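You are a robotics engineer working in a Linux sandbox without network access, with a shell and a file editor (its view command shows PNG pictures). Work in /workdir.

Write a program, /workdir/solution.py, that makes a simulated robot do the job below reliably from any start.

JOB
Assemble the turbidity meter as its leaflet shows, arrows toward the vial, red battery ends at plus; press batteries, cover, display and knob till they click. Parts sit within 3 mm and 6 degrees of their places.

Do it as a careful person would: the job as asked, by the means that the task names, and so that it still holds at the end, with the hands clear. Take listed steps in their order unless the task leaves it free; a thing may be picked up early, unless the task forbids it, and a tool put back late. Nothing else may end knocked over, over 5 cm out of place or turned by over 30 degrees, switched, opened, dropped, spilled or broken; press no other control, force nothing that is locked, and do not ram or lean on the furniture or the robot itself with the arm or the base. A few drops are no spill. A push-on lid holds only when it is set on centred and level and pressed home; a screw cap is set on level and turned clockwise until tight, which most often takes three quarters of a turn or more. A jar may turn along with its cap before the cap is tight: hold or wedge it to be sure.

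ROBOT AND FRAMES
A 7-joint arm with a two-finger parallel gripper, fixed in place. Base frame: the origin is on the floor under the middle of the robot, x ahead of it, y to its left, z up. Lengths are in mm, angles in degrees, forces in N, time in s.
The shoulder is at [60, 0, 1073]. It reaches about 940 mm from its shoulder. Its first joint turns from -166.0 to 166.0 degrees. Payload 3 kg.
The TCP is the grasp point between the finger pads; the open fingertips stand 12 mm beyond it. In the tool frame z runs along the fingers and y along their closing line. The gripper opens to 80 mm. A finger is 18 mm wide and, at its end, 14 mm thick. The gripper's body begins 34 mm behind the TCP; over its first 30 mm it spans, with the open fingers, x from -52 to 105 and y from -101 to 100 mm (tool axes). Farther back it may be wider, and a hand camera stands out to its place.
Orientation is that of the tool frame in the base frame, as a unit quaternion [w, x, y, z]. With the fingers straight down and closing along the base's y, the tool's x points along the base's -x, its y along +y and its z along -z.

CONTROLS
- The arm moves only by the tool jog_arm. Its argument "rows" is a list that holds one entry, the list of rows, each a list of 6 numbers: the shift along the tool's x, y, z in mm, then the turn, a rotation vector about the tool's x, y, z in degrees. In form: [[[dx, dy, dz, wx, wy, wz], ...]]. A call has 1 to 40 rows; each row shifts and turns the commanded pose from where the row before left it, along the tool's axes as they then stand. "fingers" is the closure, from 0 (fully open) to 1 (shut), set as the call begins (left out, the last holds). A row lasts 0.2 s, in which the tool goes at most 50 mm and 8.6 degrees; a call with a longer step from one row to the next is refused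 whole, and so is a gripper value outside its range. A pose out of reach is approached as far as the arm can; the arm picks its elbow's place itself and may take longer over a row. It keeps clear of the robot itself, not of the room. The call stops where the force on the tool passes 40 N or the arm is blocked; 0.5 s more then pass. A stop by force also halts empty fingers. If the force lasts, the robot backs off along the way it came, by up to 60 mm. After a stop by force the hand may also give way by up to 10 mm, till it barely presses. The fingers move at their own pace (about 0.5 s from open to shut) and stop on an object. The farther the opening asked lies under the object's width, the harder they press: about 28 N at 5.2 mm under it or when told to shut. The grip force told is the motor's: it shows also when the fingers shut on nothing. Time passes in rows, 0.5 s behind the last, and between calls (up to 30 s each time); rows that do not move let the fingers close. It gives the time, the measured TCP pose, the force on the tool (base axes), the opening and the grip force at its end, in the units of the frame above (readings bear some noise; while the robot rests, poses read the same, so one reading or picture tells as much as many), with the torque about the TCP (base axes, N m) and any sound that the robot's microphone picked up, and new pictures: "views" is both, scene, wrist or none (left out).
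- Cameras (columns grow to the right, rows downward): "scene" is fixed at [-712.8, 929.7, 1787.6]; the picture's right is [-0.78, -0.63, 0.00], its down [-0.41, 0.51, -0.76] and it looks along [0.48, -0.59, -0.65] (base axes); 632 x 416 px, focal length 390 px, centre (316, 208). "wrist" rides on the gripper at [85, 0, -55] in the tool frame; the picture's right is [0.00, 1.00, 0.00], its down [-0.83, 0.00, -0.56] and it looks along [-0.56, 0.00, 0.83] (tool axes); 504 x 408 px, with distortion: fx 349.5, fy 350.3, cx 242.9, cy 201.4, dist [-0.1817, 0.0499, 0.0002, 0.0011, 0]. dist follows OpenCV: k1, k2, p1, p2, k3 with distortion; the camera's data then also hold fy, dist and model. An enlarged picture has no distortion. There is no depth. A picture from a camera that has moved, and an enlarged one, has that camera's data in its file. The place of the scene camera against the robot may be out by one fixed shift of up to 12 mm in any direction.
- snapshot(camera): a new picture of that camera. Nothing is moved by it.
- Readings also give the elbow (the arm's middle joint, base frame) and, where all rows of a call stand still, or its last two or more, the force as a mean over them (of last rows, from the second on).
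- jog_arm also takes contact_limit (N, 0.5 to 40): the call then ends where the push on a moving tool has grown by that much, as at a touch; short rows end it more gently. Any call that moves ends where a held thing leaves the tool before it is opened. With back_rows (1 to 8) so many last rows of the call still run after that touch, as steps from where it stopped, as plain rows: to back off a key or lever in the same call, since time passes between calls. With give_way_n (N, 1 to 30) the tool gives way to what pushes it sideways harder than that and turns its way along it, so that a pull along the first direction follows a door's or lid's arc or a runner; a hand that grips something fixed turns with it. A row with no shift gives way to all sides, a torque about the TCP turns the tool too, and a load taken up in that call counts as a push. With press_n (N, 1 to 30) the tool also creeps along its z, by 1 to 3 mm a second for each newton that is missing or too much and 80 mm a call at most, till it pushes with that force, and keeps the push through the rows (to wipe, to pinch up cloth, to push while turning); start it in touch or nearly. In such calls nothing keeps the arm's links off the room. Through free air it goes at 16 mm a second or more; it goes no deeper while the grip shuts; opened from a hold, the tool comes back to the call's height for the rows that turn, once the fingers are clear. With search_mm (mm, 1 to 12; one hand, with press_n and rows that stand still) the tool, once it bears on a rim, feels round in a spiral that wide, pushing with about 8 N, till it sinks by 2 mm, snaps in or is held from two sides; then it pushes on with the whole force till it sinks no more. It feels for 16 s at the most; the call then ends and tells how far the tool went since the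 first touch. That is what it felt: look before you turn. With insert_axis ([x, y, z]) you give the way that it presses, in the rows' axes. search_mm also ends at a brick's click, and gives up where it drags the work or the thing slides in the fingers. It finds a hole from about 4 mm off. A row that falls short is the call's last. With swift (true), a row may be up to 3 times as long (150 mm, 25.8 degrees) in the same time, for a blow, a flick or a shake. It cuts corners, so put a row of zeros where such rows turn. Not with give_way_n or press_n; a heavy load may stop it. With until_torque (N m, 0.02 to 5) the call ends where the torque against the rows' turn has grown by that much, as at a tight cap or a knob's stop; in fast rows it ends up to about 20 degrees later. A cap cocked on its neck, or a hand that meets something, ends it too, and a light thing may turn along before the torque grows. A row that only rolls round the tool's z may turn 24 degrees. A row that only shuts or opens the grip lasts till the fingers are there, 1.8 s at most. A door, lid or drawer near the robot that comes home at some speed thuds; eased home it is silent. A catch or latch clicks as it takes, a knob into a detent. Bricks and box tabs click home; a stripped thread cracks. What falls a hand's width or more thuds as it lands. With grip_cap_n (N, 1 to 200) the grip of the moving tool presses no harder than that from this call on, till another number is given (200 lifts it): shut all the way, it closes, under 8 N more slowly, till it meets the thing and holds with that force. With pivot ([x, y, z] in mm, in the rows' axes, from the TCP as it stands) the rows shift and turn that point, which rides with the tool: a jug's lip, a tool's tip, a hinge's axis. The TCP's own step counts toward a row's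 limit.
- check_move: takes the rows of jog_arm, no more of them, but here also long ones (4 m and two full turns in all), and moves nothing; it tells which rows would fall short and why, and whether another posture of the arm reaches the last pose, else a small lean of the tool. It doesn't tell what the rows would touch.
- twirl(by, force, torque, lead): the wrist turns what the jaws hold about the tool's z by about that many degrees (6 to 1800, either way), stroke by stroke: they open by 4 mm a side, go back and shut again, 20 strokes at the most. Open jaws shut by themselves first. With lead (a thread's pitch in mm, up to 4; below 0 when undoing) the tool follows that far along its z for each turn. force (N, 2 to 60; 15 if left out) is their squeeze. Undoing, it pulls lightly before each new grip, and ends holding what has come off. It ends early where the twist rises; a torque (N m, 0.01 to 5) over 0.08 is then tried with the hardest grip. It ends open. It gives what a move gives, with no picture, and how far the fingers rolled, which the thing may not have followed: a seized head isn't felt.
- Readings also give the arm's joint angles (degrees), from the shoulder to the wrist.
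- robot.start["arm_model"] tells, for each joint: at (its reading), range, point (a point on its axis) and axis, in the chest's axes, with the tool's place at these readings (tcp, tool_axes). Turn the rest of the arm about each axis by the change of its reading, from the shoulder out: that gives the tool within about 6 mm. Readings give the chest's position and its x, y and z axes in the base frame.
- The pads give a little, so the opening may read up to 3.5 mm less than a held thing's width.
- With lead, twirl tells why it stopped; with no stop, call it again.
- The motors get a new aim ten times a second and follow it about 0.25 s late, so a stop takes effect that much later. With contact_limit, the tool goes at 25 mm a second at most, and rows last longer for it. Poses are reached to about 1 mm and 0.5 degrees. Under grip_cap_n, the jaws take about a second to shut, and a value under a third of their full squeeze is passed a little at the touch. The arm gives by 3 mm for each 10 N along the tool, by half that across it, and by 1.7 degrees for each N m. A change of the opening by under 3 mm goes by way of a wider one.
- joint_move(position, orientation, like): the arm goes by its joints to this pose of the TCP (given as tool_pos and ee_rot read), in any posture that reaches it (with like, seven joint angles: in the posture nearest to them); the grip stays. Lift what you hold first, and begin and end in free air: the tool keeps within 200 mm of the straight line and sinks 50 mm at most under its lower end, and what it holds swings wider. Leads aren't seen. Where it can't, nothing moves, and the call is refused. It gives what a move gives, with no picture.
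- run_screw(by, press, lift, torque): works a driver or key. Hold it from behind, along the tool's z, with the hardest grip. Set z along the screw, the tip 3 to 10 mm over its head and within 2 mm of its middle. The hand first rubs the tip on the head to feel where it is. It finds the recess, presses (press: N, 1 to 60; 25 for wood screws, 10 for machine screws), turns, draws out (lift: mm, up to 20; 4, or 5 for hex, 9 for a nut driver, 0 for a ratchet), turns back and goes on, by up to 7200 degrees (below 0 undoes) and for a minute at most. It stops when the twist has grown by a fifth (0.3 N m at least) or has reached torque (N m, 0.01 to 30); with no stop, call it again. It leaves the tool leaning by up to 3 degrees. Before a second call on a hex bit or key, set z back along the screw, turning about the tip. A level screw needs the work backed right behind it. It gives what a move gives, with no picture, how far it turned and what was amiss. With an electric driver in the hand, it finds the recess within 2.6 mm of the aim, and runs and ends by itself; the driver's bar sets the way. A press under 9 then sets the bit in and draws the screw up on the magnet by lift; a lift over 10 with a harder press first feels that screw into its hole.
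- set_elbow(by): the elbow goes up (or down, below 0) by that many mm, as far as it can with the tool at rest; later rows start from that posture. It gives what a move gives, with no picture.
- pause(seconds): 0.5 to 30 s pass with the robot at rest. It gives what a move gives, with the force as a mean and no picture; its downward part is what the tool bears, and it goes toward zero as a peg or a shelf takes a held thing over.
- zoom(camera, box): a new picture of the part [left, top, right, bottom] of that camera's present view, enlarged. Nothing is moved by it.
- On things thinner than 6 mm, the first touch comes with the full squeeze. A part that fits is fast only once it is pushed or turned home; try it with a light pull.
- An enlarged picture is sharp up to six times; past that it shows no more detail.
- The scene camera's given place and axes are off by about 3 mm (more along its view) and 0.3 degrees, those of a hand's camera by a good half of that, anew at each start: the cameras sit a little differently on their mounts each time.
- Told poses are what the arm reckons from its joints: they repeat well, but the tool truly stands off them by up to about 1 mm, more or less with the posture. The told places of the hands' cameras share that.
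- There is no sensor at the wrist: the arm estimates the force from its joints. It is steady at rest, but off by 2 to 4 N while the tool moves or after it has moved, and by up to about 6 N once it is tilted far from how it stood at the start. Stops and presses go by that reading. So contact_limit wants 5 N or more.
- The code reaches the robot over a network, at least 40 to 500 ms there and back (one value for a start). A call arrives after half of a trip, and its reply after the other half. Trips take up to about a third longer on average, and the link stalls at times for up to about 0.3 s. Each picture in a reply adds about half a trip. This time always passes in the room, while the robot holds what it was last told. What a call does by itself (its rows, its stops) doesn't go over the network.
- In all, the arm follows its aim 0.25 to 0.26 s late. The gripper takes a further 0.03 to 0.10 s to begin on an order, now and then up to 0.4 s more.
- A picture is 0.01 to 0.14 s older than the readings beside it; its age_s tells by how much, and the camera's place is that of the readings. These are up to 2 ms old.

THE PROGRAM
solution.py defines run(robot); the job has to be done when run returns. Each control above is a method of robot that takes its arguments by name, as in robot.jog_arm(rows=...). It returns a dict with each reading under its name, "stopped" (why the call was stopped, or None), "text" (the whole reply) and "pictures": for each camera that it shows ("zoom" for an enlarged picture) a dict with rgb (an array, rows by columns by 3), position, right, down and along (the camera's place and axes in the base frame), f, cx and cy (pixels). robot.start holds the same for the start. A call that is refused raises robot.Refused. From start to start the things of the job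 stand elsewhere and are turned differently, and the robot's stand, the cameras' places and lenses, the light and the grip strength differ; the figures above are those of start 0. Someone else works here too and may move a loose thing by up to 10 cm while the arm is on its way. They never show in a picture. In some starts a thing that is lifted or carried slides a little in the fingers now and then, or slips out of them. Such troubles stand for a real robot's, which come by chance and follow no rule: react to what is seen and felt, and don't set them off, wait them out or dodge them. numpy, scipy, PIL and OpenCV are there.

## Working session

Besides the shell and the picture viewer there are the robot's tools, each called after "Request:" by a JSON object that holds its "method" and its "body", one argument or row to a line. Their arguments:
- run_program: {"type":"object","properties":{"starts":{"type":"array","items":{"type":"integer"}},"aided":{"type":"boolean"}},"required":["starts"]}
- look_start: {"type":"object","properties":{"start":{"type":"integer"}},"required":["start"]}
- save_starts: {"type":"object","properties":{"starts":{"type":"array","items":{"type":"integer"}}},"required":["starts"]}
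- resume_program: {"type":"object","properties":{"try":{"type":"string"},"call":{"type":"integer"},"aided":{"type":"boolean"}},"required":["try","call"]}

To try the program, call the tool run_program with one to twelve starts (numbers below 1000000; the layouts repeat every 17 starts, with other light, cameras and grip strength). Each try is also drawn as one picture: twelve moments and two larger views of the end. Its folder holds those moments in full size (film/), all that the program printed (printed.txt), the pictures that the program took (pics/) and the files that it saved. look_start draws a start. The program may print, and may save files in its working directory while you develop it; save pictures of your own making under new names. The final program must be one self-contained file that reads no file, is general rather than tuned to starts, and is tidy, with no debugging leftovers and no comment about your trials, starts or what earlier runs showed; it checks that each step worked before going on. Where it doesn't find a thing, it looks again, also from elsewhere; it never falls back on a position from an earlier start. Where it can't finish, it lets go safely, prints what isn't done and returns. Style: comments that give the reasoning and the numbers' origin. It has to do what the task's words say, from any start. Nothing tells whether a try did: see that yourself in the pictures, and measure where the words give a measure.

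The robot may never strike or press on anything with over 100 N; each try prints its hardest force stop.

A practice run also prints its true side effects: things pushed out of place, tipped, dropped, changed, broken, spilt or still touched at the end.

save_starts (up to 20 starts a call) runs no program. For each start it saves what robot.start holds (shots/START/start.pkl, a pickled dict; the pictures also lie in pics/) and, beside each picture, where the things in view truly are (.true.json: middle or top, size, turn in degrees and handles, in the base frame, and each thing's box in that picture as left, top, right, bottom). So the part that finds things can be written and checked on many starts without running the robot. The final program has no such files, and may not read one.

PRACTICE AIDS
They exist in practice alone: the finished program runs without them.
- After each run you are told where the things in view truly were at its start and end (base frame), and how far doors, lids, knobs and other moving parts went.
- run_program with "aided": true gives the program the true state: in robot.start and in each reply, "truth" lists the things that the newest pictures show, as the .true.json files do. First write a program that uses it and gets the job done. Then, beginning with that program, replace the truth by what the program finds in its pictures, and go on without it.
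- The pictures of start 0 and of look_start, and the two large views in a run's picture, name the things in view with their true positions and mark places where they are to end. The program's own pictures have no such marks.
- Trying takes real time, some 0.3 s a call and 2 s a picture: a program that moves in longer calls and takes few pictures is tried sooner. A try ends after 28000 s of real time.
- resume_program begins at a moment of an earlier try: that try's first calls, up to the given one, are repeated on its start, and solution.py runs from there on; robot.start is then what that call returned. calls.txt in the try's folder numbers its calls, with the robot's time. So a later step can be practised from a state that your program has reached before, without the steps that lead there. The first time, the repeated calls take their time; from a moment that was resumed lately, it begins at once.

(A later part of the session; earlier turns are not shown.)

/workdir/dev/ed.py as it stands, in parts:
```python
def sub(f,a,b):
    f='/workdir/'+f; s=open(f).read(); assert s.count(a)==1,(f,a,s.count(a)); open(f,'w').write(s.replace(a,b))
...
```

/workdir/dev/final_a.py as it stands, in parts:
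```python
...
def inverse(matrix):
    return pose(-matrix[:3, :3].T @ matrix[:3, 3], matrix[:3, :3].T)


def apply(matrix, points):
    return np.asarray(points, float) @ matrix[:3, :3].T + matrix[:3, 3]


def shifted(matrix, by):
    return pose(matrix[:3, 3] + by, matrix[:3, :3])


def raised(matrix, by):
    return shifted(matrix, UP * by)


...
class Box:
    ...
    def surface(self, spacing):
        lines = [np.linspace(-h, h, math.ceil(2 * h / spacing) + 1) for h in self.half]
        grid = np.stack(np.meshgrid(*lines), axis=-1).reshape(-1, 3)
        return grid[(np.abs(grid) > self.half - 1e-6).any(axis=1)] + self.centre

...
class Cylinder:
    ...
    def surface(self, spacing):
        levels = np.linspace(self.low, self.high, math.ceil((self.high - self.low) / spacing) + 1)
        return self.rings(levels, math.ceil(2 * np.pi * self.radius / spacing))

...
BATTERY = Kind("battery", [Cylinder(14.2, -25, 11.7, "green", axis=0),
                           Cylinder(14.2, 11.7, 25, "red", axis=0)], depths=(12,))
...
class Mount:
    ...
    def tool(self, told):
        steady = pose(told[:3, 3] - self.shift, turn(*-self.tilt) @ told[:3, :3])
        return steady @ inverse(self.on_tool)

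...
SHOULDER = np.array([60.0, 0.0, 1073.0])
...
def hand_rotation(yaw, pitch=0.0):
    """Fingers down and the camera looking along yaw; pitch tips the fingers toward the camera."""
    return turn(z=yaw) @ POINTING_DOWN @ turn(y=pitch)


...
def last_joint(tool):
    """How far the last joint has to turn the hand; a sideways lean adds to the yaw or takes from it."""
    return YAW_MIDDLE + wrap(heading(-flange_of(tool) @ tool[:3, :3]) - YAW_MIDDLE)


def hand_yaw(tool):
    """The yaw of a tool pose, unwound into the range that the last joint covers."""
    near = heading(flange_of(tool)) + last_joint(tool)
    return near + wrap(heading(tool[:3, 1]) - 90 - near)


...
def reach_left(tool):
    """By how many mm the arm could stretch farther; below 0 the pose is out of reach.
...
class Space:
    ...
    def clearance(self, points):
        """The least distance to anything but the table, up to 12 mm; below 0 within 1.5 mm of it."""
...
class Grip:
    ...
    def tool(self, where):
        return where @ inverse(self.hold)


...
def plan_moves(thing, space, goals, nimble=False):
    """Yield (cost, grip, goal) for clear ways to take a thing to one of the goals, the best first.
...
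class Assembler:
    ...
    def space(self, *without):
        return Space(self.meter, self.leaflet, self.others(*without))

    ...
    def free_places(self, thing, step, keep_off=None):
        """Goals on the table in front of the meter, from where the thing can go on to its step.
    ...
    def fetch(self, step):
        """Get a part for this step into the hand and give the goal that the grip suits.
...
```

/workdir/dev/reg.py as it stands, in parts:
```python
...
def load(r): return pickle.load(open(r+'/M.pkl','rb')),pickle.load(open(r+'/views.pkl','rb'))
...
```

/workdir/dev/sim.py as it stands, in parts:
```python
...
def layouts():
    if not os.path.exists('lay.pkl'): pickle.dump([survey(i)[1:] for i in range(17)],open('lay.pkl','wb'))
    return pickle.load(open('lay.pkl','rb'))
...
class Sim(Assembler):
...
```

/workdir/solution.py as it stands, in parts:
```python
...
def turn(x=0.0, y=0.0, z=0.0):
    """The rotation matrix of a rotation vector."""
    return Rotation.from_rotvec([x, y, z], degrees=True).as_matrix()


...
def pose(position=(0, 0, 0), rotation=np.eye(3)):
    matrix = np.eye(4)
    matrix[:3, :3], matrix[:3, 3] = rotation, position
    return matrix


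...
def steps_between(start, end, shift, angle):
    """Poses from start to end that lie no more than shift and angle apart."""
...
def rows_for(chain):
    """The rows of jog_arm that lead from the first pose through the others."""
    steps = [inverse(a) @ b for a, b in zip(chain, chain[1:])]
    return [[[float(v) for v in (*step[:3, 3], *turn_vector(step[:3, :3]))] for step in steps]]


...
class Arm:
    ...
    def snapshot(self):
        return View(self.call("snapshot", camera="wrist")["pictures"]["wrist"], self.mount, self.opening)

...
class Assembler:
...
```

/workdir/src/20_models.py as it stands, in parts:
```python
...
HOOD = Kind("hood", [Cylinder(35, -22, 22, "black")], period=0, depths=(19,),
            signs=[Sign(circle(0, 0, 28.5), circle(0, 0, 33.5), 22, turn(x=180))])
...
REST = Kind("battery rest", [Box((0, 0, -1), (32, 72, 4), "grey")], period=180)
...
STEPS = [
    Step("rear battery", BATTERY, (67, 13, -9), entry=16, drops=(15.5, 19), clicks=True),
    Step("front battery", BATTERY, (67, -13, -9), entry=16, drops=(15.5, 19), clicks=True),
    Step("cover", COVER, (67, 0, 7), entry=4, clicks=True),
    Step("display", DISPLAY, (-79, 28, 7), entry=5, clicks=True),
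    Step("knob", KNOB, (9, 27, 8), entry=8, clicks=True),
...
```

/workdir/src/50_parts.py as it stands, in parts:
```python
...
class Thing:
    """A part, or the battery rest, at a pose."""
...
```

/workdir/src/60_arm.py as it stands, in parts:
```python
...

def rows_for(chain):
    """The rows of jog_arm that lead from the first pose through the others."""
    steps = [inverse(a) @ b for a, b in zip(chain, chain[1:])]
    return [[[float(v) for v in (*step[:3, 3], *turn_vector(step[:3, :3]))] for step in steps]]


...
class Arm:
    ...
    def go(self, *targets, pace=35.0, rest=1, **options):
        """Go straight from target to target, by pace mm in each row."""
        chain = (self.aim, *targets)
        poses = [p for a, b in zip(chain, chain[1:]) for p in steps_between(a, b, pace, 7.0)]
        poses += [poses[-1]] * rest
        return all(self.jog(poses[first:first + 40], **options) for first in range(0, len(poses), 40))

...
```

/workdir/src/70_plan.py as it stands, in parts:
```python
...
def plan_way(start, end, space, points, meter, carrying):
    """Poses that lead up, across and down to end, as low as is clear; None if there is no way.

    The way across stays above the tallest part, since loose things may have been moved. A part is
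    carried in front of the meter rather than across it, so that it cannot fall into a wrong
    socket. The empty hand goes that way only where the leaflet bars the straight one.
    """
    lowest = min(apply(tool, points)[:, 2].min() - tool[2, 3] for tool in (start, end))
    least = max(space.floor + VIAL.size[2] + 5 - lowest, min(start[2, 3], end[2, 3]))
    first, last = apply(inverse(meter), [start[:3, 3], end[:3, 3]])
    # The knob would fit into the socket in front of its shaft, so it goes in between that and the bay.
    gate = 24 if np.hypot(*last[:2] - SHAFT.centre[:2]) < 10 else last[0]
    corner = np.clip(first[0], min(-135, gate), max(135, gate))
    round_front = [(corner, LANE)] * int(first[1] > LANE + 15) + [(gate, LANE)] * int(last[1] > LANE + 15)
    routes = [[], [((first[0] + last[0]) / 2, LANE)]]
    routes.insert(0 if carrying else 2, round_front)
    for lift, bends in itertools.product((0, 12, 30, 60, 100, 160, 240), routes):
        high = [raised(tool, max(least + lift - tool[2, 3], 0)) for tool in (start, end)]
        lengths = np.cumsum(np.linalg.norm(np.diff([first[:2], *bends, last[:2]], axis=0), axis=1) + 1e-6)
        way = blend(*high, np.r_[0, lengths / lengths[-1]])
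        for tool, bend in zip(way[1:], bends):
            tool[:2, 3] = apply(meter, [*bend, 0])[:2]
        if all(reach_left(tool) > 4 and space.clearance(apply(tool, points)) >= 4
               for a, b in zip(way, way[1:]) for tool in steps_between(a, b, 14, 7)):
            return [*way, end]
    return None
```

View /workdir/runs/024_start200/film.png

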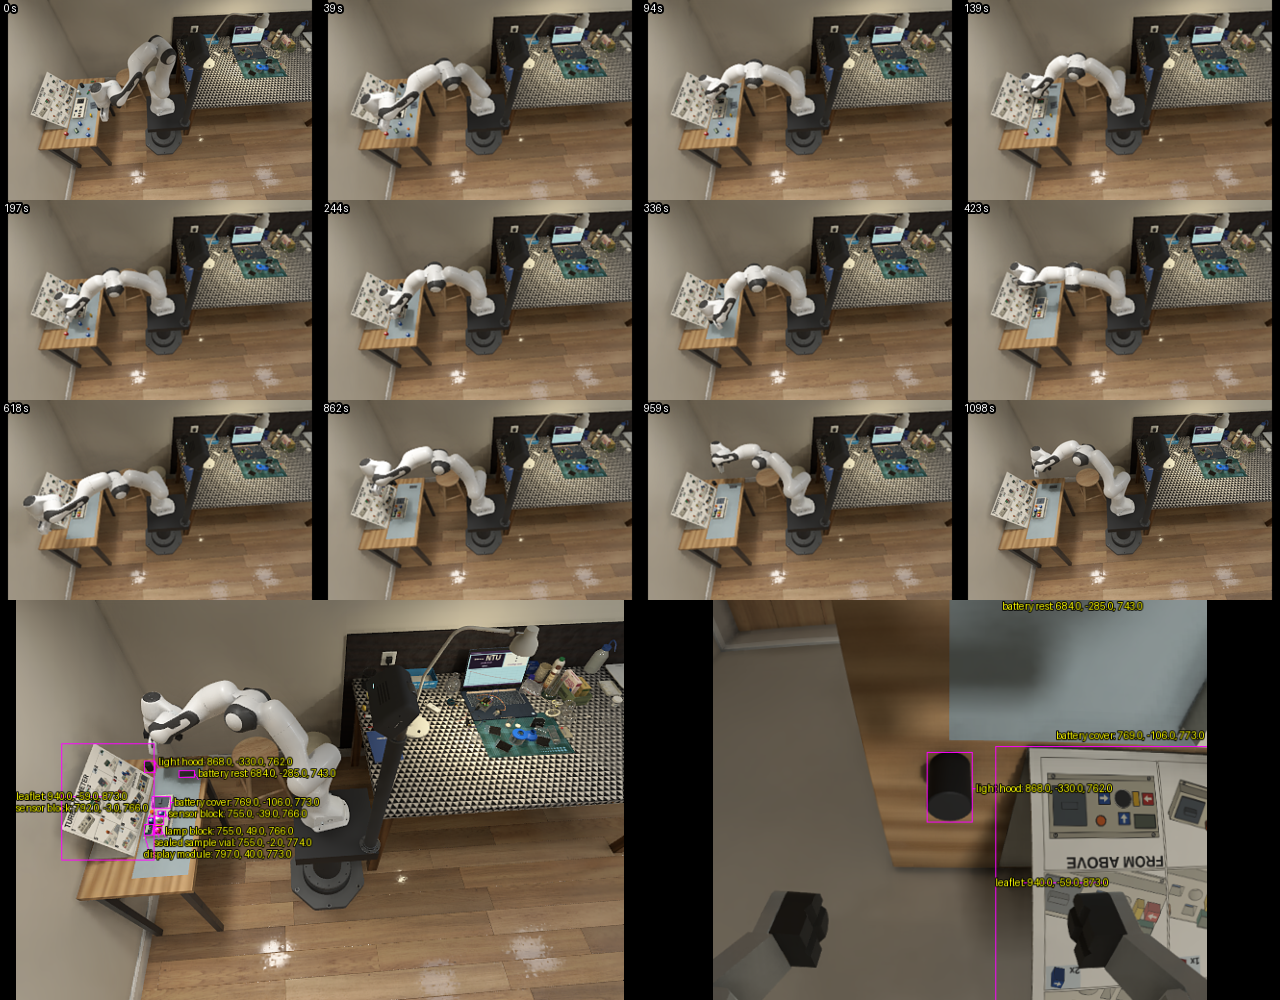

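```bash
cd /workdir/dev; export OMP_NUM_THREADS=1; cat env.py | head -60; cat > far.py <<'E'
from sim import *
s=Sim(13)
print(s.meter[:3,3],s.ahead, apply(inverse(s.meter),s.leaflet[:3,3]))
h=[t for t in s.loose if t.kind is HOOD][0]
print(h.where[:3,3],apply(inverse(s.meter),h.where[:3,3]))
s.loose=[t for t in s.loose if t.kind in(HOOD,REST)]
for st in STEPS[:-1]: s.fitted[st]=Thing(st.kind,s.meter@st.place)
h.where[:2,3]=868,-330
print(apply(inverse(s.meter),h.where[:3,3]))
goals=s.free_places(h,STEPS[-1])
n=0
for c,g,goal in itertools.islice(plan_moves(h,s.space(h),goals,True),2000):
    p=g.tool(g.where); q=raised(g.tool(goal.where),goal.drop)
    n+=1
    if n%100==1: print(n,'%.1f'%c,p[:3,3].round(),p[:3,2].round(2),'yaw %.0f'%hand_yaw(p),'reach %.0f %.0f'%(reach_left(p),reach_left(raised(p,70))),'lj %.0f'%last_joint(p),q[:3,3].round(),q[:3,2].round(2),'reach %.0f'%reach_left(q),'lj %.0f'%last_joint(q))
print(n)
E
python far.py; cat ../src/20_models.py; grep -n "" ../runs/024_start200/calls.txt | sed -n '330,420p' | cut -d: -f2 | tr '\n' ';'
```

```text
import glob,pickle,sys,json,os,time
sys.path.insert(0,'/workdir/dev')
_src=''.join(open(f).read() for f in sorted(glob.glob('/workdir/src/*.py')))
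_src=_src.replace('    return found\n\n\ndef settle','    map_table.all = rated\n    return found\n\n\ndef settle')
open('/tmp/_sol.py','w').write(_src)
exec(compile(_src,'/tmp/_sol.py','exec'))
np.set_printoptions(precision=2,suppress=True,linewidth=200)
def rpose(r):
    q=r['ee_rot']; return pose(r['tool_pos'],Rotation.from_quat([*q[1:],q[0]]).as_matrix())
def survey(i):
    d='/workdir/runs/%s_start%d/'%('005' if i<9 else '006',i)
    rs=[pickle.load(open(d+'o%d.pkl'%k,'rb')) for k in range(4)]
    tr={}
    for r in rs:
        for t in r['truth']: tr[t['name'],tuple(t['centre'])]=t
    st=pickle.load(open('/workdir/shots/%d/start.pkl'%i,'rb'))
    mt=Mount([rpose(st)],[told_pose(st['pictures']['wrist'])])
    vs=[View(r['pictures']['wrist'],mt,r['opening']) for r in rs]
    M,off=pickle.load(open('/workdir/dev/meters.pkl','rb'))[i][:2]
    M=shifted(M,-mt.shift); M[2,3]=766
    M,off,e,n=fit_meter(vs,M,(5,5,.3,2,2,.2),(6,3,2))
    mt.offset=off
    for v in vs: v.place(mt)
    return vs,list(tr.values()),M
def show(im,f='/workdir/dev/v.png'): cv2.imwrite(f,np.ascontiguousarray(np.clip(im,0,255).astype(np.uint8)[...,::-1]))
def tile(ims,cols):
    ims=list(ims)
    while len(ims)%cols: ims.append(ims[0]*0)
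    return np.vstack([np.hstack(ims[i:i+cols]) for i in range(0,len(ims),cols)])
KN={'lamp block':LAMP,'sensor block':SENSOR,'lens block':LENS,'sealed sample vial':VIAL,'light hood':HOOD,'green battery':BATTERY,'battery cover':COVER,'display module':DISPLAY,'zero knob':KNOB,'battery rest':REST}
def mkview(d):
    v=View.__new__(View); v.__dict__.update(d); v.rgb=v.rgb.astype(np.float32); v.smooth=cv2.GaussianBlur(v.rgb,(0,0),1.0); return v
def draw(im,view,kind,T,col=(0,255,0),s=1):
    for c,_,px,n in outline(view,kind,T,1.5,True):
        for u,v in px*s:
            if 0<=u<im.shape[1] and 0<=v<im.shape[0]: im[int(v),int(u)]=col
def housing_pts(M): return apply(M,Box((0,0,-12.5),(*HOUSING,25)).vertices)
[770.91 -43.18 765.95] 0.20835700492490128 [ 16.44  74.93 -23.  ]
[ 789. -295.  762.] [251.88  17.18  -3.95]
[287.17  96.05  -3.95]
1 9.0 [ 864. -329.  780.] [ 0.57 -0.14 -0.81] yaw 166 reach 11 12 lj 193 [637. -44. 780.] [ 0.59  0.   -0.81] reach 15 lj 189
41

# ---------------------------------------------------------------------------------------------
# The meter and its parts
# ---------------------------------------------------------------------------------------------

HOUSING = (212.0, 95.9)
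HOUSING_HEIGHT = 26.0
TABLE = (800.0, 400.0)          # the part of the table round the meter that is searched
TABLE_HEIGHT = 740.0            # only the first guess; the height is fitted with the meter's pose
SOCKET_DEPTH = 18.0
CLIP_HEIGHT = 6.0               # how far above its place a battery lies on its clips till it is pressed
REST_HEIGHT = 6.0
# The openings in the housing's top. The sockets are 0.5 mm wider on each side than their parts.
OPENINGS = {
    "bay": rectangle(67, 0, 52.5, 62),
    "lens": rectangle(-64, -14, 13, 27),
    "lamp": rectangle(-89, -14, 23, 23),
    "side sensor": rectangle(-37, 23, 23, 23),
    "through sensor": rectangle(0, -14, 23, 23),
    "vial": circle(-37, -14, 26.2),
}
HEADER = Box((-79, 28, 2.5), (24, 4.6, 5))      # takes the display
SHAFT = Box((9, 27, 4), (6, 6, 8))              # takes the knob
ARROW = np.array([[-8, -2.35], [0.2, -2.35], [0.2, -7.1], [9, 0], [0.2, 7.1], [0.2, 2.35],
                  [-8, 2.35]])
SCREEN = rectangle(0, 3.15, 37.4, 12.9)


class Sign:
    """A mark on a flat face by which a part's ends or sides can be told apart.

    The face lies at a distance along the z of a frame that is turned by rotation.
    """

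    def __init__(self, mark, face, distance, rotation=np.eye(3)):
        def within(outline, points):
            return np.array([cv2.pointPolygonTest(outline.astype(np.float32), (x, y), False) > 0
                             for x, y in points])

        grid = np.array(list(itertools.product(np.arange(-22, 22, 0.7), repeat=2)))
        grid = grid[within(face, grid)]
        self.points, self.marked = at_height(grid, distance) @ rotation.T, within(mark, grid)
        self.normal = rotation[:, 2]


class Kind:
    """One kind of part: its convex solids, the marks printed on its top, and its signs."""

    def __init__(self, name, solids, marks=(), signs=(), period=360, depths=(14, 10)):
        self.name, self.solids, self.marks, self.signs = name, solids, marks, signs
        self.depths = depths        # how far below its top the fingertips may reach, best first
        self.period = period        # the turn about its z that leaves it the same; 0 if round
        self.vertices = np.vstack([solid.vertices for solid in solids])
        self.size = np.ptp(self.vertices, axis=0)

    def seen_from(self, eye):
        """The solids that show in a picture, the nearest first."""
        return sorted((s for s in self.solids if s.colour), key=lambda solid: solid.distance(eye))

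    def above(self, z):
        """What shows of the part when it is sunk in a socket up to z."""
        return Kind(self.name, [solid.above(z) for solid in self.solids], self.marks)


def arrow_block(name, colour):
    return Kind(name, [Box((0, 0, 0), (22, 22, 36), colour, 1.0)], [(at_height(ARROW, 18), "white")],
                [Sign(ARROW, rectangle(0, 0, 19, 19), 18)])


BATTERY = Kind("battery", [Cylinder(14.2, -25, 11.7, "green", axis=0),
                           Cylinder(14.2, 11.7, 25, "red", axis=0)], depths=(12,))
COVER = Kind("cover", [Box((0, 0, -5.6), (62, 72, 2.8), "grey", 0.6),
                       Box((0, 0, 1.4), (30, 12, 11.2), "grey", 1.0)], period=180, depths=(8.5,))
DISPLAY = Kind("display", [Box((0, 0, 0), (44, 26, 14), "teal", 0.7)],
               [(at_height(rectangle(0, 0, 42.6, 24.6), 7), "black"), (at_height(SCREEN, 7), "screen")],
               [Sign(SCREEN, rectangle(0, 0, 41, 23), 7)], depths=(11,))
KNOB = Kind("knob", [Cylinder(19.4, -8, 8, "orange")], period=0, depths=(10.5,),
            signs=[Sign(circle(0, 0, 7), circle(0, 0, 15), 8, turn(x=180))])
LENS = Kind("lens block", [Box((0, 0, 0), (12, 26, 36), "yellow", 1.0)], period=180,
            signs=[Sign(circle(7.5, 0, 14), rectangle(0, 0, 33, 23), 6, turn(z=yaw) @ turn(y=90))
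                   for yaw in (0, 180)])
LAMP = arrow_block("lamp block", "red")
SENSOR = arrow_block("sensor block", "blue")
# The vial's glass hardly shows; the sample in it and the cap do.
VIAL = Kind("vial", [Cylinder(24.4, -29, 17), Cylinder(21.8, -27, 11.2, "sample"),
                     Cylinder(23.0, 16.5, 28.8, "white")], period=0, depths=(19,))
HOOD = Kind("hood", [Cylinder(35, -22, 22, "black")], period=0, depths=(19,),
            signs=[Sign(circle(0, 0, 28.5), circle(0, 0, 33.5), 22, turn(x=180))])
HOUSING_KIND = Kind("housing", [Box((0, 0, -HOUSING_HEIGHT / 2), (*HOUSING, HOUSING_HEIGHT))])
REST = Kind("battery rest", [Box((0, 0, -1), (32, 72, 4), "grey")], period=180)

# The leaflet's sheet, in a frame in the middle of its lower edge with z up along the sheet.
LEAFLET = Kind("leaflet", [Box((0, 0, 161.5), (420, 0.2, 323), "paper")])
LEAFLET_LEAN = 35.0


class Step:
    """One part's place in the meter, and the way into it."""

    def __init__(self, name, kind, place, yaw=0, entry=SOCKET_DEPTH, drops=(0,), clicks=False):
        self.name, self.kind, self.place = name, kind, pose(place, turn(z=yaw))
        self.entry = entry          # the height above its place at which the part first meets the meter
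        self.drops = drops          # the heights above its place at which it may be let go
        self.clicks = clicks


# The leaflet's order. The bay is too narrow for the fingers, so a battery is let go with the
# fingertips just above the housing. A block that is 11 mm deep in its socket slides home by itself.
STEPS = [
    Step("rear battery", BATTERY, (67, 13, -9), entry=16, drops=(15.5, 19), clicks=True),
    Step("front battery", BATTERY, (67, -13, -9), entry=16, drops=(15.5, 19), clicks=True),
    Step("cover", COVER, (67, 0, 7), entry=4, clicks=True),
    Step("display", DISPLAY, (-79, 28, 7), entry=5, clicks=True),
    Step("knob", KNOB, (9, 27, 8), entry=8, clicks=True),
    Step("lens", LENS, (-64, -14, 0), drops=(0, 8)),
    Step("lamp", LAMP, (-89, -14, 0), drops=(0, 8)),
    Step("side sensor", SENSOR, (-37, 23, 0), -90, drops=(0, 8)),
    Step("through sensor", SENSOR, (0, -14, 0), 180, drops=(0, 8)),
    Step("vial", VIAL, (-37, -14, 8), entry=21, drops=(3.5,)),
    Step("hood", HOOD, (-37, -14, 22), entry=40),
]
330 436.2 s check_move;331 436.3 s check_move;332 436.4 s check_move;333 437.8 s jog_arm;334 439.0 s jog_arm;335 439.1 s check_move;336 443.8 s jog_arm;337 443.9 s zoom;338 444.0 s check_move;339 446.2 s jog_arm;340 446.2 s zoom;341 446.4 s check_move;342 448.5 s jog_arm;343 448.6 s zoom;344 448.7 s check_move;345 450.9 s jog_arm;346 450.9 s zoom;347 451.0 s check_move;348 453.4 s jog_arm;349 453.5 s zoom;350 454.3 s check_move;351 456.7 s jog_arm;352 456.8 s zoom;353 456.9 s check_move;354 458.6 s jog_arm;355 458.7 s zoom;356 458.8 s check_move;357 461.4 s jog_arm;358 461.4 s zoom;359 461.6 s check_move;360 464.1 s jog_arm;361 464.2 s zoom;362 464.3 s check_move;363 466.3 s jog_arm;364 466.4 s zoom;365 486.9 s check_move;366 491.2 s jog_arm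;367 491.3 s zoom;368 491.4 s check_move;369 495.0 s jog_arm;370 495.0 s zoom;371 495.1 s check_move;372 497.5 s jog_arm;373 497.6 s zoom;374 497.7 s check_move;375 500.0 s jog_arm;376 500.1 s zoom;377 501.7 s check_move;378 501.8 s check_move;379 501.9 s check_move;380 501.9 s check_move;381 502.0 s check_move;382 502.1 s check_move;383 502.1 s check_move;384 502.2 s check_move;385 502.2 s check_move;386 502.3 s check_move;387 502.4 s check_move;388 502.4 s check_move;389 502.5 s check_move;390 502.6 s check_move;391 502.6 s check_move;392 502.7 s check_move;393 502.7 s check_move;394 502.8 s check_move;395 502.9 s check_move;396 502.9 s check_move;397 503.0 s check_move;398 503.1 s check_move;399 503.1 s check_move;400 503.2 s check_move;401 503.2 s check_move;402 503.3 s check_move;403 503.4 s check_move;404 503.5 s check_move;405 503.5 s check_move;406 503.6 s check_move;407 503.7 s check_move;408 503.7 s check_move;409 503.8 s check_move;410 503.9 s check_move;411 503.9 s check_move;412 504.0 s check_move;413 504.1 s check_move;414 504.1 s check_move;415 504.2 s check_move;416 504.3 s check_move;417 504.3 s check_move;418 505.7 s jog_arm;419 506.9 s jog_arm;420 506.9 s check_move;
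```

```bash
cd /workdir; cat src/*.py > solution.py; cat >> solution.py <<'E'


def run(robot):
    np.set_printoptions(precision=1,suppress=True,linewidth=200)
    s=Assembler(robot)
    s.meter=pose([770.9,-43.2,766],turn(z=0.21-90)); s.leaflet=s.meter@pose((16.4,74.9,-23),turn(x=-35))
    for st in STEPS[:-1]: s.fitted[st]=Thing(st.kind,s.meter@st.place)
    h=Thing(HOOD,pose([868,-330,762])); s.loose=[h,Thing(REST,pose([684,-285,743]))]
    arm=s.arm
    print(arm.tool[:3,3],arm.joints)
    goals=s.free_places(h,STEPS[-1]); n=0
    for c,g,goal in plan_moves(h,s.space(h),goals,True):
        pick=g.tool(g.where); put=raised(g.tool(goal.where),goal.drop); n+=1
        if n%10==1:
            chain=(arm.aim,raised(pick,70),pick,raised(pick,70),raised(put,60),put)
            parts=[steps_between(a,b,150,60) for a,b in zip(chain,chain[1:])]
            r=robot.check_move(rows=rows_for([arm.aim,*sum(parts,[])]))
            print(pick[:3,3],pick[:3,2],round(hand_yaw(pick)),round(last_joint(pick)),put[:3,3],round(last_joint(put)),[len(p) for p in parts],r['text'][:700])
    print(robot.start.get('arm_model'))
E
```

```text
(no output)
```

Request:
{"method": "resume_program", "body": {
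  "try": "024_start200",
  "call": 376
}}

```text
start 200: the program crashed; ended at 500 s after 0 calls; force stops 0; side effects: none; picture: runs/025_start200/film.png
truly, at the start (base frame, mm): lamp block middle [836.0, 209.0, 758.0], turned -16.0 degrees; sensor block middle [737.0, 124.0, 758.0], turned -61.0 degrees; sensor block middle [654.0, 234.0, 758.0], turned 61.0 degrees; lens block middle [654.0, 50.0, 758.0], turned -167.0 degrees; sealed sample vial middle [798.0, -202.0, 769.0], turned 147.0 degrees; light hood middle [789.0, -295.0, 762.0], turned -34.0 degrees; green battery middle [689.0, -349.0, 747.0], turned -174.0 degrees; green battery middle [719.0, -220.0, 747.0], turned -107.0 degrees; battery cover middle [651.0, -67.0, 747.0], turned -169.0 degrees; display module middle [762.0, 182.0, 747.0], turned -55.0 degrees; zero knob middle [663.0, 174.0, 748.0], turned 17.0 degrees
truly, at the end (base frame, mm): lamp block middle [755.0, 49.0, 766.0], turned -90.0 degrees; sensor block middle [755.0, -39.0, 766.0], turned 90.0 degrees; sensor block middle [792.0, -3.0, 766.0], turned 180.0 degrees; sealed sample vial middle [755.0, -2.0, 774.0], turned 145.0 degrees; light hood middle [868.0, -330.0, 762.0], turned -35.0 degrees; battery cover middle [769.0, -106.0, 773.0], turned -90.0 degrees; display module middle [797.0, 40.0, 773.0], turned -90.0 degrees; battery rest middle [684.0, -285.0, 743.0], turned -90.0 degrees; leaflet middle [940.0, -59.0, 873.0], turned -91.0 degrees
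Traceback (most recent call last):
  File "solution.py", line 1981, in run
    s=Assembler(robot)
  File "solution.py", line 1410, in __init__
    self.arm = Arm(robot)
               ~~~^^^^^^^
  File "solution.py", line 1116, in __init__
    self.lens = robot.start["pictures"]["wrist"]
                ~~~~~~~~~~~~~~~~~~~~~~~^^^^^^^^^
KeyError: 'wrist'
```

```bash
cd /workdir; python - <<'E'
s=open('solution.py').read()
s=s.replace("    s=Assembler(robot)\n    s.meter=","    robot.start=dict(robot.pause(seconds=0.5),pictures=robot.snapshot(camera='wrist')['pictures'])\n    s=Assembler(robot)\n    s.meter=")
open('solution.py','w').write(s)
E
python - <<'E'
import pickle
print(pickle.load(open('/workdir/shots/13/start.pkl','rb'))['arm_model'])
E
```

```text
{'at': [-5.04, -32.67, -1.36, 154.24, -0.87, 58.47, -5.73], 'range': [[-164.0, 164.0], [-99.0, 99.0], [-164.0, 164.0], [6.0, 174.0], [-164.0, 164.0], [-33.0, 179.0], [-209.0, 119.0]], 'point': [[60.0, 0.0, 0.0], [60.0, 0.0, 0.0], [-109.9, 15.0, 266.0], [-40.9, 6.9, 310.5], [327.4, -31.3, 179.7], [327.4, -31.3, 179.7], [414.9, -40.1, 72.7]], 'axis': [[0.0, 0.0, 1.0], [0.0879, 0.9961, 0.0], [-0.5377, 0.0475, 0.8418], [0.1078, 0.9941, 0.0128], [0.8477, -0.0852, -0.5236], [0.0999, 0.995, -0.0002], [-0.0007, -0.0001, -1.0]], 'slides': [False, False, False, False, False, False, False], 'tcp': [414.9, -40.1, -27.3], 'tool_axes': [[-1.0, 0.0, 0.0007], [0.0, 1.0, -0.0001], [-0.0007, -0.0001, -1.0]]}
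```

Request:
{"method": "resume_program", "body": {
  "try": "024_start200",
  "call": 376
}}

```text
start 200: the program ran to its end; ended at 502 s after 5 calls; force stops 0; side effects: none; picture: runs/026_start200/film.png
truly, at the start (base frame, mm): lamp block middle [836.0, 209.0, 758.0], turned -16.0 degrees; sensor block middle [737.0, 124.0, 758.0], turned -61.0 degrees; sensor block middle [654.0, 234.0, 758.0], turned 61.0 degrees; lens block middle [654.0, 50.0, 758.0], turned -167.0 degrees; sealed sample vial middle [798.0, -202.0, 769.0], turned 147.0 degrees; light hood middle [789.0, -295.0, 762.0], turned -34.0 degrees; green battery middle [689.0, -349.0, 747.0], turned -174.0 degrees; green battery middle [719.0, -220.0, 747.0], turned -107.0 degrees; battery cover middle [651.0, -67.0, 747.0], turned -169.0 degrees; display module middle [762.0, 182.0, 747.0], turned -55.0 degrees; zero knob middle [663.0, 174.0, 748.0], turned 17.0 degrees
truly, at the end (base frame, mm): lamp block middle [755.0, 49.0, 766.0], turned -90.0 degrees; sensor block middle [755.0, -39.0, 766.0], turned 90.0 degrees; sensor block middle [792.0, -3.0, 766.0], turned 180.0 degrees; sealed sample vial middle [755.0, -2.0, 774.0], turned 145.0 degrees; light hood middle [868.0, -330.0, 762.0], turned -35.0 degrees; battery cover middle [769.0, -106.0, 773.0], turned -90.0 degrees; display module middle [797.0, 40.0, 773.0], turned -90.0 degrees; battery rest middle [684.0, -285.0, 743.0], turned -90.0 degrees; leaflet middle [940.0, -59.0, 873.0], turned -91.0 degrees
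[ 765.2 -329.6  901.1] [-23.4, 45.5, -3.3, 79.8, 13.2, 41.4, -34.3]
[ 864.2 -328.6  779.3] [ 0.8 -0.3 -0.6] 160 187 [637.4 -41.7 779.3] 103 [4, 1, 1, 3, 1] would fall short: row 2, 8, 9, 10 (row 2: the arm is stretched; short by 22.0 mm and 33.0 degrees; another posture of the arm reaches the last pose)
[ 864.2 -328.6  779.3] [ 0.8 -0.3 -0.6] 160 187 [660.4 100.4 779.3] 64 [4, 1, 1, 4, 1] would fall short: row 2 (row 2: the arm is stretched; short by 18.0 mm and 26.0 degrees; another posture of the arm reaches the last pose)
[ 864.2 -328.6  779.3] [ 0.8 -0.3 -0.6] 160 187 [637.4 -45.7 779.3] -96 [4, 1, 1, 6, 1] would fall short: row 2, 8, 9, 10, 11, 12 (row 2: the arm is stretched; short by 22.0 mm and 33.0 degrees; another posture of the arm reaches the last pose)
None
```

```bash
cd /workdir; cp dev/final_a.py solution.py; cat dev/ed.py; sed -n 1,158p src/10_geometry.py; cat > dev/mc.py <<'E'
# Monte Carlo: one part is moved by up to 100 mm just before its step; mc.py seed count
from sim import *
class ReachArm(FakeArm):
    def __init__(s,sim): s.sim=sim; s.n=0
    def can_follow(s,*targets):
        s.n+=1
        chain=[s.sim.at]
        for t in targets: chain+= in_reach(chain[-1],t) if 'in_reach' in globals() else [t]
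        return all(reach_left(p)>0 for a,b in zip(chain,chain[1:]) for p in steps_between(a,b,150,60))
def trial(seed):
    rng=np.random.default_rng(seed); i=seed%17; s=Sim(i); s.arm=ReachArm(s); s.arm.log=s.log
    k=rng.integers(len(STEPS))
    for st in STEPS[:k]:
        th=sorted([t for t in s.loose if t.kind is st.kind],key=lambda t:np.linalg.norm(t.where[:3,3]-SHOULDER))[0]
        s.loose.remove(th); s.fitted[st]=Thing(st.kind,s.meter@st.place)
    st=STEPS[k]; th=sorted([t for t in s.loose if t.kind is st.kind],key=lambda t:np.linalg.norm(t.where[:3,3]-SHOULDER))[0]
    w0=th.where.copy(); sp=s.space(th); sp.floor-=50
    for _ in range(200):
        d=turn(z=rng.uniform(0,360))@[rng.uniform(40,100),0,0]
        w=pose(w0[:3,3]+d,turn(z=rng.uniform(-30,30))@w0[:3,:3])
        if th.kind is BATTERY: w[2,3]=747.1
        loc=apply(inverse(s.meter),w[:3,3])
        if sp.clearance(apply(w,np.vstack([x.surface(4) for x in th.kind.solids])))>MARGIN and loc[1]>-160 and abs(loc[0])<380 and np.linalg.norm(w[:3,3]-SHOULDER)<945: break
    else: return seed,'skip'
    th.where=w; t0=time.time()
    s.at=pose(apply(s.meter,[np.clip(loc[0],-250,250),-100,150]),hand_rotation(s.ahead))
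    res='LOOP'
    for n in range(8):
        try: goal=s.fetch(st)
        except Setback as e: res='FAIL'; break
        if goal is not None: res='ok'; break
    if 'NOWAY' in s.log: res='NOWAY'
    return seed,res,i,st.name,loc[:2].round().tolist(),'d%.0f'%np.linalg.norm(w[:3,3]-SHOULDER),'%.0fs'%(time.time()-t0),s.arm.n,*s.log
MARGIN=8
if __name__=='__main__':
    layouts(); seeds=range(int(sys.argv[1]),int(sys.argv[1])+int(sys.argv[2])) if sys.argv[1]!='l' else [int(a) for a in sys.argv[2:]]
    import collections; C=collections.Counter()
    with Pool(2) as P:
        for r in P.imap(trial,seeds):
            C[r[1]]+=1
            if r[1] not in('ok','skip') or sys.argv[1]=='l': print(*r,flush=True)
    print(C)
E
cd dev; export OMP_NUM_THREADS=1; nproc; time timeout 550 python mc.py 0 300
```

```text
def sub(f,a,b):
    f='/workdir/'+f; s=open(f).read(); assert s.count(a)==1,(f,a,s.count(a)); open(f,'w').write(s.replace(a,b))
def cut(f,a,b,new=''):
    s=open('/workdir/'+f).read(); i=s.index(a); j=s.index(b,i) if b else len(s); open('/workdir/'+f,'w').write(s[:i]+new+s[j:])
"""Assemble the turbidity meter in the order of its leaflet.

The hand camera finds the meter, calibrates itself on the meter's sockets and maps the loose
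parts. Each part is then measured close up, gripped where a collision model of the hand allows,
measured again in the fingers, lined up with its place, put in, pressed where it has to click,
and checked in a picture.

Lengths are in mm, angles in degrees, forces in N. Poses are 4 x 4 matrices in the robot's base
frame unless a name says otherwise. The meter's frame has its origin in the middle of the
housing's top, x toward the battery bay, y toward the leaflet and z up. A part's frame has its
origin in the middle of the part and the meter's axes when the part is in place (the 90-degree
and the straight-through sensor are turned). All sizes were measured in enlarged pictures.
"""
import heapq
import itertools
import math

import cv2
import numpy as np
from scipy.ndimage import map_coordinates
from scipy.optimize import least_squares
from scipy.spatial.transform import Rotation

# ---------------------------------------------------------------------------------------------
# Geometry
# ---------------------------------------------------------------------------------------------

UP = np.array([0.0, 0.0, 1.0])


def turn(x=0.0, y=0.0, z=0.0):
    """The rotation matrix of a rotation vector."""
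    return Rotation.from_rotvec([x, y, z], degrees=True).as_matrix()


def turn_vector(rotation):
    return Rotation.from_matrix(rotation).as_rotvec(degrees=True)


def pose(position=(0, 0, 0), rotation=np.eye(3)):
    matrix = np.eye(4)
    matrix[:3, :3], matrix[:3, 3] = rotation, position
    return matrix


def inverse(matrix):
    return pose(-matrix[:3, :3].T @ matrix[:3, 3], matrix[:3, :3].T)


def apply(matrix, points):
    return np.asarray(points, float) @ matrix[:3, :3].T + matrix[:3, 3]


def shifted(matrix, by):
    return pose(matrix[:3, 3] + by, matrix[:3, :3])


def raised(matrix, by):
    return shifted(matrix, UP * by)


def is_near(a, b, shift, angle):
    gap = inverse(a) @ b
    return np.linalg.norm(gap[:3, 3]) < shift and np.linalg.norm(turn_vector(gap[:3, :3])) < angle


def heading(vector):
    return math.degrees(math.atan2(vector[1], vector[0]))


def wrap(angle):
    return (angle + 180.0) % 360.0 - 180.0


def angle_between(a, b):
    cosine = np.dot(a, b) / (np.linalg.norm(a) * np.linalg.norm(b))
    return math.degrees(math.acos(np.clip(cosine, -1, 1)))


def rectangle(x, y, width, depth):
    """Corners, counterclockwise."""
    return np.array([[-1, -1], [1, -1], [1, 1], [-1, 1]]) * [width / 2, depth / 2] + [x, y]


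def circle(x, y, diameter, count=48):
    angles = np.linspace(0, 2 * np.pi, count, endpoint=False)
    return np.c_[np.cos(angles), np.sin(angles)] * diameter / 2 + [x, y]


def at_height(outline, z):
    return np.c_[outline, np.full(len(outline), float(z))]


def along_outline(corners, spacing, lengths=None):
    """Evenly spaced points on a closed polygon, and the number of the side each lies on."""
    sides = np.roll(corners, -1, axis=0) - corners
    lengths = np.linalg.norm(sides, axis=1) if lengths is None else lengths
    ends = np.cumsum(lengths)
    count = max(4, int(ends[-1] / spacing))
    places = (np.arange(count) + 0.5) * ends[-1] / count
    side = np.searchsorted(ends, places)
    share = 1 - (ends[side] - places) / lengths[side]
    return corners[side] + share[:, None] * sides[side], side


class Box:
    """A solid box. Its edges may be rounded, which draws its outline in a little."""

    def __init__(self, centre, size, colour=None, rounding=0.0):
        self.centre, self.half = np.array(centre, float), np.array(size) / 2
        self.colour, self.rounding = colour, rounding
        signs = np.array(list(itertools.product((-1, 1), repeat=3)))
        ball = np.array([d for d in itertools.product((0, 1, 2), repeat=3) if any(d)], float)
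        ball = np.unique(np.round(ball / np.linalg.norm(ball, axis=1)[:, None], 6), axis=0)
        corner = self.half - rounding + rounding * ball if rounding else self.half[None]
        self.vertices = (signs[:, None] * corner[None]).reshape(-1, 3) + self.centre

    def distance(self, points):
        """Signed distance from the surface."""
        over = np.ascontiguousarray((np.abs(points - self.centre) - self.half).T)
        return np.linalg.norm(np.maximum(over, 0), axis=0) + np.minimum(over.max(axis=0), 0)

    def surface(self, spacing):
        lines = [np.linspace(-h, h, math.ceil(2 * h / spacing) + 1) for h in self.half]
        grid = np.stack(np.meshgrid(*lines), axis=-1).reshape(-1, 3)
        return grid[(np.abs(grid) > self.half - 1e-6).any(axis=1)] + self.centre

    def above(self, z):
        cut = UP * max(z - self.centre[2] + self.half[2], 0)
        return Box(self.centre + cut / 2, 2 * self.half - cut, self.colour, self.rounding)


class Cylinder:
    """A solid cylinder that reaches from low to high along one of the axes."""

    def __init__(self, diameter, low, high, colour=None, axis=2):
        self.radius, self.low, self.high, self.colour = diameter / 2, low, high, colour
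        self.axis = axis
        self.vertices = self.rings((low, high), 48)

    def rings(self, levels, count):
        points = np.vstack([at_height(circle(0, 0, 2 * self.radius, count), z) for z in levels])
        return np.roll(points, self.axis + 1, axis=1)

    def distance(self, points):
        local = np.roll(points, -self.axis - 1, axis=-1)
        radial = np.hypot(local[..., 0], local[..., 1]) - self.radius
        axial = np.maximum(self.low - local[..., 2], local[..., 2] - self.high)
        return (np.hypot(np.maximum(radial, 0), np.maximum(axial, 0))
                + np.minimum(np.maximum(radial, axial), 0))

    def surface(self, spacing):
        levels = np.linspace(self.low, self.high, math.ceil((self.high - self.low) / spacing) + 1)
        return self.rings(levels, math.ceil(2 * np.pi * self.radius / spacing))

    def above(self, z):
        return Cylinder(2 * self.radius, max(self.low, z), self.high, self.colour)

1
50 FAIL 16 through sensor [-308.0, 196.0] d910 1s 0
67 FAIL 16 through sensor [-257.0, 206.0] d900 1s 0
117 FAIL 15 front battery [289.0, 133.0] d860 0s 0
219 FAIL 15 front battery [280.0, 138.0] d862 0s 0
220 FAIL 16 through sensor [-289.0, 224.0] d926 1s 0
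221 FAIL 0 display [-336.0, 76.0] d933 0s 0
237 FAIL 16 through sensor [-243.0, 186.0] d878 1s 0
Counter({'ok': 293, 'FAIL': 7})
real	0m34.135s
user	1m7.020s
sys	0m0.242s
```

```bash
cd /workdir/dev; export OMP_NUM_THREADS=1; time timeout 570 python mc.py 300 2200
```

```text
345 FAIL 5 display [-365.0, 55.0] d928 1s 35
396 FAIL 5 lamp [-283.0, 75.0] d901 2s 80
408 FAIL 0 display [-277.0, 88.0] d924 0s 0
448 FAIL 6 through sensor [-329.0, 29.0] d916 1s 80
490 FAIL 14 lens [-324.0, 101.0] d940 1s 22
560 FAIL 16 through sensor [-282.0, 205.0] d908 1s 0
588 FAIL 10 front battery [303.0, 105.0] d878 0s 0
600 FAIL 5 display [-309.0, 99.0] d936 0s 0
643 FAIL 14 lens [-258.0, 140.0] d945 1s 0
712 FAIL 15 front battery [302.0, 116.0] d848 0s 0
782 FAIL 0 front battery [306.0, 40.0] d889 0s 0
831 FAIL 15 front battery [276.0, 87.0] d816 0s 0
912 FAIL 11 lens [-314.0, 119.0] d931 2s 59
1013 FAIL 10 front battery [267.0, 128.0] d884 0s 0
1088 FAIL 0 front battery [293.0, 59.0] d901 0s 0
1136 FAIL 14 lens [-335.0, 99.0] d944 1s 55
1139 FAIL 0 display [-243.0, 92.0] d918 0s 0
1183 FAIL 10 front battery [265.0, 121.0] d877 0s 0
1224 FAIL 0 display [-268.0, 107.0] d938 0s 0
1282 FAIL 7 knob [263.0, 174.0] d939 2s 0
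1286 FAIL 11 lens [-269.0, 120.0] d915 1s 0
1331 FAIL 5 display [-255.0, 105.0] d919 0s 0
1511 FAIL 15 front battery [320.0, 131.0] d867 0s 0
1544 NOWAY 14 lens [-329.0, 95.0] d937 1s 2 NOWAY lens[-329   95] lean 48>48 roll 0 off -14 d0
1549 FAIL 2 through sensor [-294.0, 113.0] d924 2s 80
1570 FAIL 6 through sensor [-314.0, 39.0] d917 1s 80
1614 FAIL 16 through sensor [-293.0, 175.0] d887 1s 0
1676 FAIL 10 front battery [256.0, 137.0] d888 0s 0
1680 FAIL 14 lens [-337.0, 83.0] d931 2s 58
1942 FAIL 4 lens [-250.0, 121.0] d927 1s 0
1960 FAIL 5 display [-243.0, 125.0] d931 0s 0
2018 FAIL 12 display [-320.0, 168.0] d937 0s 0
2034 FAIL 11 lens [-250.0, 158.0] d942 1s 0
2051 FAIL 11 lens [-334.0, 110.0] d931 1s 0
2085 FAIL 11 lamp [-241.0, 86.0] d876 1s 0
2215 FAIL 5 display [-352.0, 80.0] d941 0s 0
2241 FAIL 14 through sensor [-269.0, 87.0] d905 2s 80
2258 FAIL 14 through sensor [-321.0, 90.0] d930 1s 0
2363 FAIL 0 display [-278.0, 87.0] d923 0s 0
2465 FAIL 0 display [-303.0, 90.0] d934 0s 0
Counter({'ok': 2160, 'FAIL': 39, 'NOWAY': 1})
real	3m52.024s
user	7m39.582s
sys	0m1.229s
```

```bash
cd /workdir/dev; export OMP_NUM_THREADS=1; python - <<'E'
from ed import *
sub('src/60_arm.py','''def rows_for(chain):''','''def drawn_in(tool):
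    """The pose brought to 620 mm from the first joint, where the hand can turn and lean any way."""
    out = (tool[:3, 3] - SHOULDER) * [1, 1, 0]
    return shifted(tool, -out * max(1 - 620 / np.linalg.norm(out), 0))


def within_reach(*chain):
    """The poses, with a detour toward the robot wherever the hand has no room to turn out there."""
    poses = [chain[0]]
    for start, end in zip(chain, chain[1:]):
        if any(reach_left(tool) <= 4 for tool in steps_between(start, end, 28, 14)):
            poses += [drawn_in(start), drawn_in(end)]
        poses.append(end)
    return poses


def rows_for(chain):''')
sub('src/60_arm.py','''        chain = (self.aim, *targets)
        poses = [p for a, b in zip(chain, chain[1:]) for p in steps_between(a, b, 150, 60)]''','''        chain = within_reach(self.aim, *targets)
        poses = [p for a, b in zip(chain, chain[1:]) for p in steps_between(a, b, 150, 60)]''')
sub('src/70_plan.py','''            tool[:2, 3] = apply(meter, [*bend, 0])[:2]
''','''            tool[:2, 3] = apply(meter, [*bend, 0])[:2]
        way = within_reach(*way)
''')
sub('dev/mc.py','''        chain=[s.sim.at]
        for t in targets: chain+= in_reach(chain[-1],t) if 'in_reach' in globals() else [t]
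''','''        chain=within_reach(s.sim.at,*targets)
''')
E
L="50 67 117 219 220 221 237 345 396 408 448 490 560 588 600 643 712 782 831 912 1013 1088 1136 1139 1183 1224 1282 1286 1331 1511 1544 1549 1570 1614 1676 1680 1942 1960 2018 2034 2051 2085 2215 2241 2258 2363 2465"; echo $L > hard.txt; time python mc.py l $L | cut -c1-150
```

```text
50 FAIL 16 through sensor [-308.0, 196.0] d910 1s 0
67 FAIL 16 through sensor [-257.0, 206.0] d900 1s 0
117 FAIL 15 front battery [289.0, 133.0] d860 0s 0
219 FAIL 15 front battery [280.0, 138.0] d862 0s 0
220 FAIL 16 through sensor [-289.0, 224.0] d926 1s 0
221 FAIL 0 display [-336.0, 76.0] d933 0s 0
237 FAIL 16 through sensor [-243.0, 186.0] d878 1s 0
345 ok 5 display [-365.0, 55.0] d928 0s 2 disp[-365   55] lean 55>55 roll 0 off -8 d0
396 ok 5 lamp [-283.0, 75.0] d901 1s 2 lamp[-283   75] lean 36>36 roll 0 off -11 d0
408 FAIL 0 display [-277.0, 88.0] d924 0s 0
448 ok 6 through sensor [-329.0, 29.0] d916 1s 2 sens[-329   29] lean 36>36 roll 0 off -11 d0
490 ok 14 lens [-324.0, 101.0] d940 1s 2 lens[-324  101] lean 55>55 roll 0 off -16 d0
560 FAIL 16 through sensor [-282.0, 205.0] d908 1s 0
588 FAIL 10 front battery [303.0, 105.0] d878 0s 0
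600 FAIL 5 display [-309.0, 99.0] d936 0s 0
643 FAIL 14 lens [-258.0, 140.0] d945 1s 0
712 FAIL 15 front battery [302.0, 116.0] d848 0s 0
782 FAIL 0 front battery [306.0, 40.0] d889 0s 0
831 FAIL 15 front battery [276.0, 87.0] d816 0s 0
912 ok 11 lens [-314.0, 119.0] d931 1s 2 lens[-314  119] lean 48>48 roll 0 off -14 d0
1013 FAIL 10 front battery [267.0, 128.0] d884 0s 0
1088 FAIL 0 front battery [293.0, 59.0] d901 0s 0
1136 ok 14 lens [-335.0, 99.0] d944 1s 2 lens[-335   99] lean 55>55 roll 0 off -16 d0
1139 FAIL 0 display [-243.0, 92.0] d918 0s 0
1183 FAIL 10 front battery [265.0, 121.0] d877 0s 0
1224 FAIL 0 display [-268.0, 107.0] d938 0s 0
1282 FAIL 7 knob [263.0, 174.0] d939 2s 0
1286 FAIL 11 lens [-269.0, 120.0] d915 1s 0
1331 FAIL 5 display [-255.0, 105.0] d919 0s 0
1511 FAIL 15 front battery [320.0, 131.0] d867 0s 0
1544 ok 14 lens [-329.0, 95.0] d937 1s 2 lens[-329   95] lean 48>48 roll 0 off -14 d0
1549 ok 2 through sensor [-294.0, 113.0] d924 1s 2 sens[-294  113] lean 48>48 roll 0 off -14 d0
1570 ok 6 through sensor [-314.0, 39.0] d917 1s 2 sens[-314   39] lean 36>36 roll 0 off -11 d0
1614 FAIL 16 through sensor [-293.0, 175.0] d887 1s 0
1676 FAIL 10 front battery [256.0, 137.0] d888 0s 0
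1680 ok 14 lens [-337.0, 83.0] d931 1s 2 lens[-337   83] lean 48>48 roll 0 off -14 d0
1942 FAIL 4 lens [-250.0, 121.0] d927 1s 0
1960 FAIL 5 display [-243.0, 125.0] d931 0s 0
2018 FAIL 12 display [-320.0, 168.0] d937 0s 0
2034 FAIL 11 lens [-250.0, 158.0] d942 1s 0
2051 FAIL 11 lens [-334.0, 110.0] d931 1s 0
2085 FAIL 11 lamp [-241.0, 86.0] d876 1s 0
2215 FAIL 5 display [-352.0, 80.0] d941 0s 0
2241 ok 14 through sensor [-269.0, 87.0] d905 1s 2 sens[-269   87] lean 48>48 roll 0 off -14 d0
2258 FAIL 14 through sensor [-321.0, 90.0] d930 1s 0
2363 FAIL 0 display [-278.0, 87.0] d923 0s 0
2465 FAIL 0 display [-303.0, 90.0] d934 0s 0
Counter({'FAIL': 36, 'ok': 11})
real	0m15.330s
user	0m29.475s
sys	0m0.166s
```

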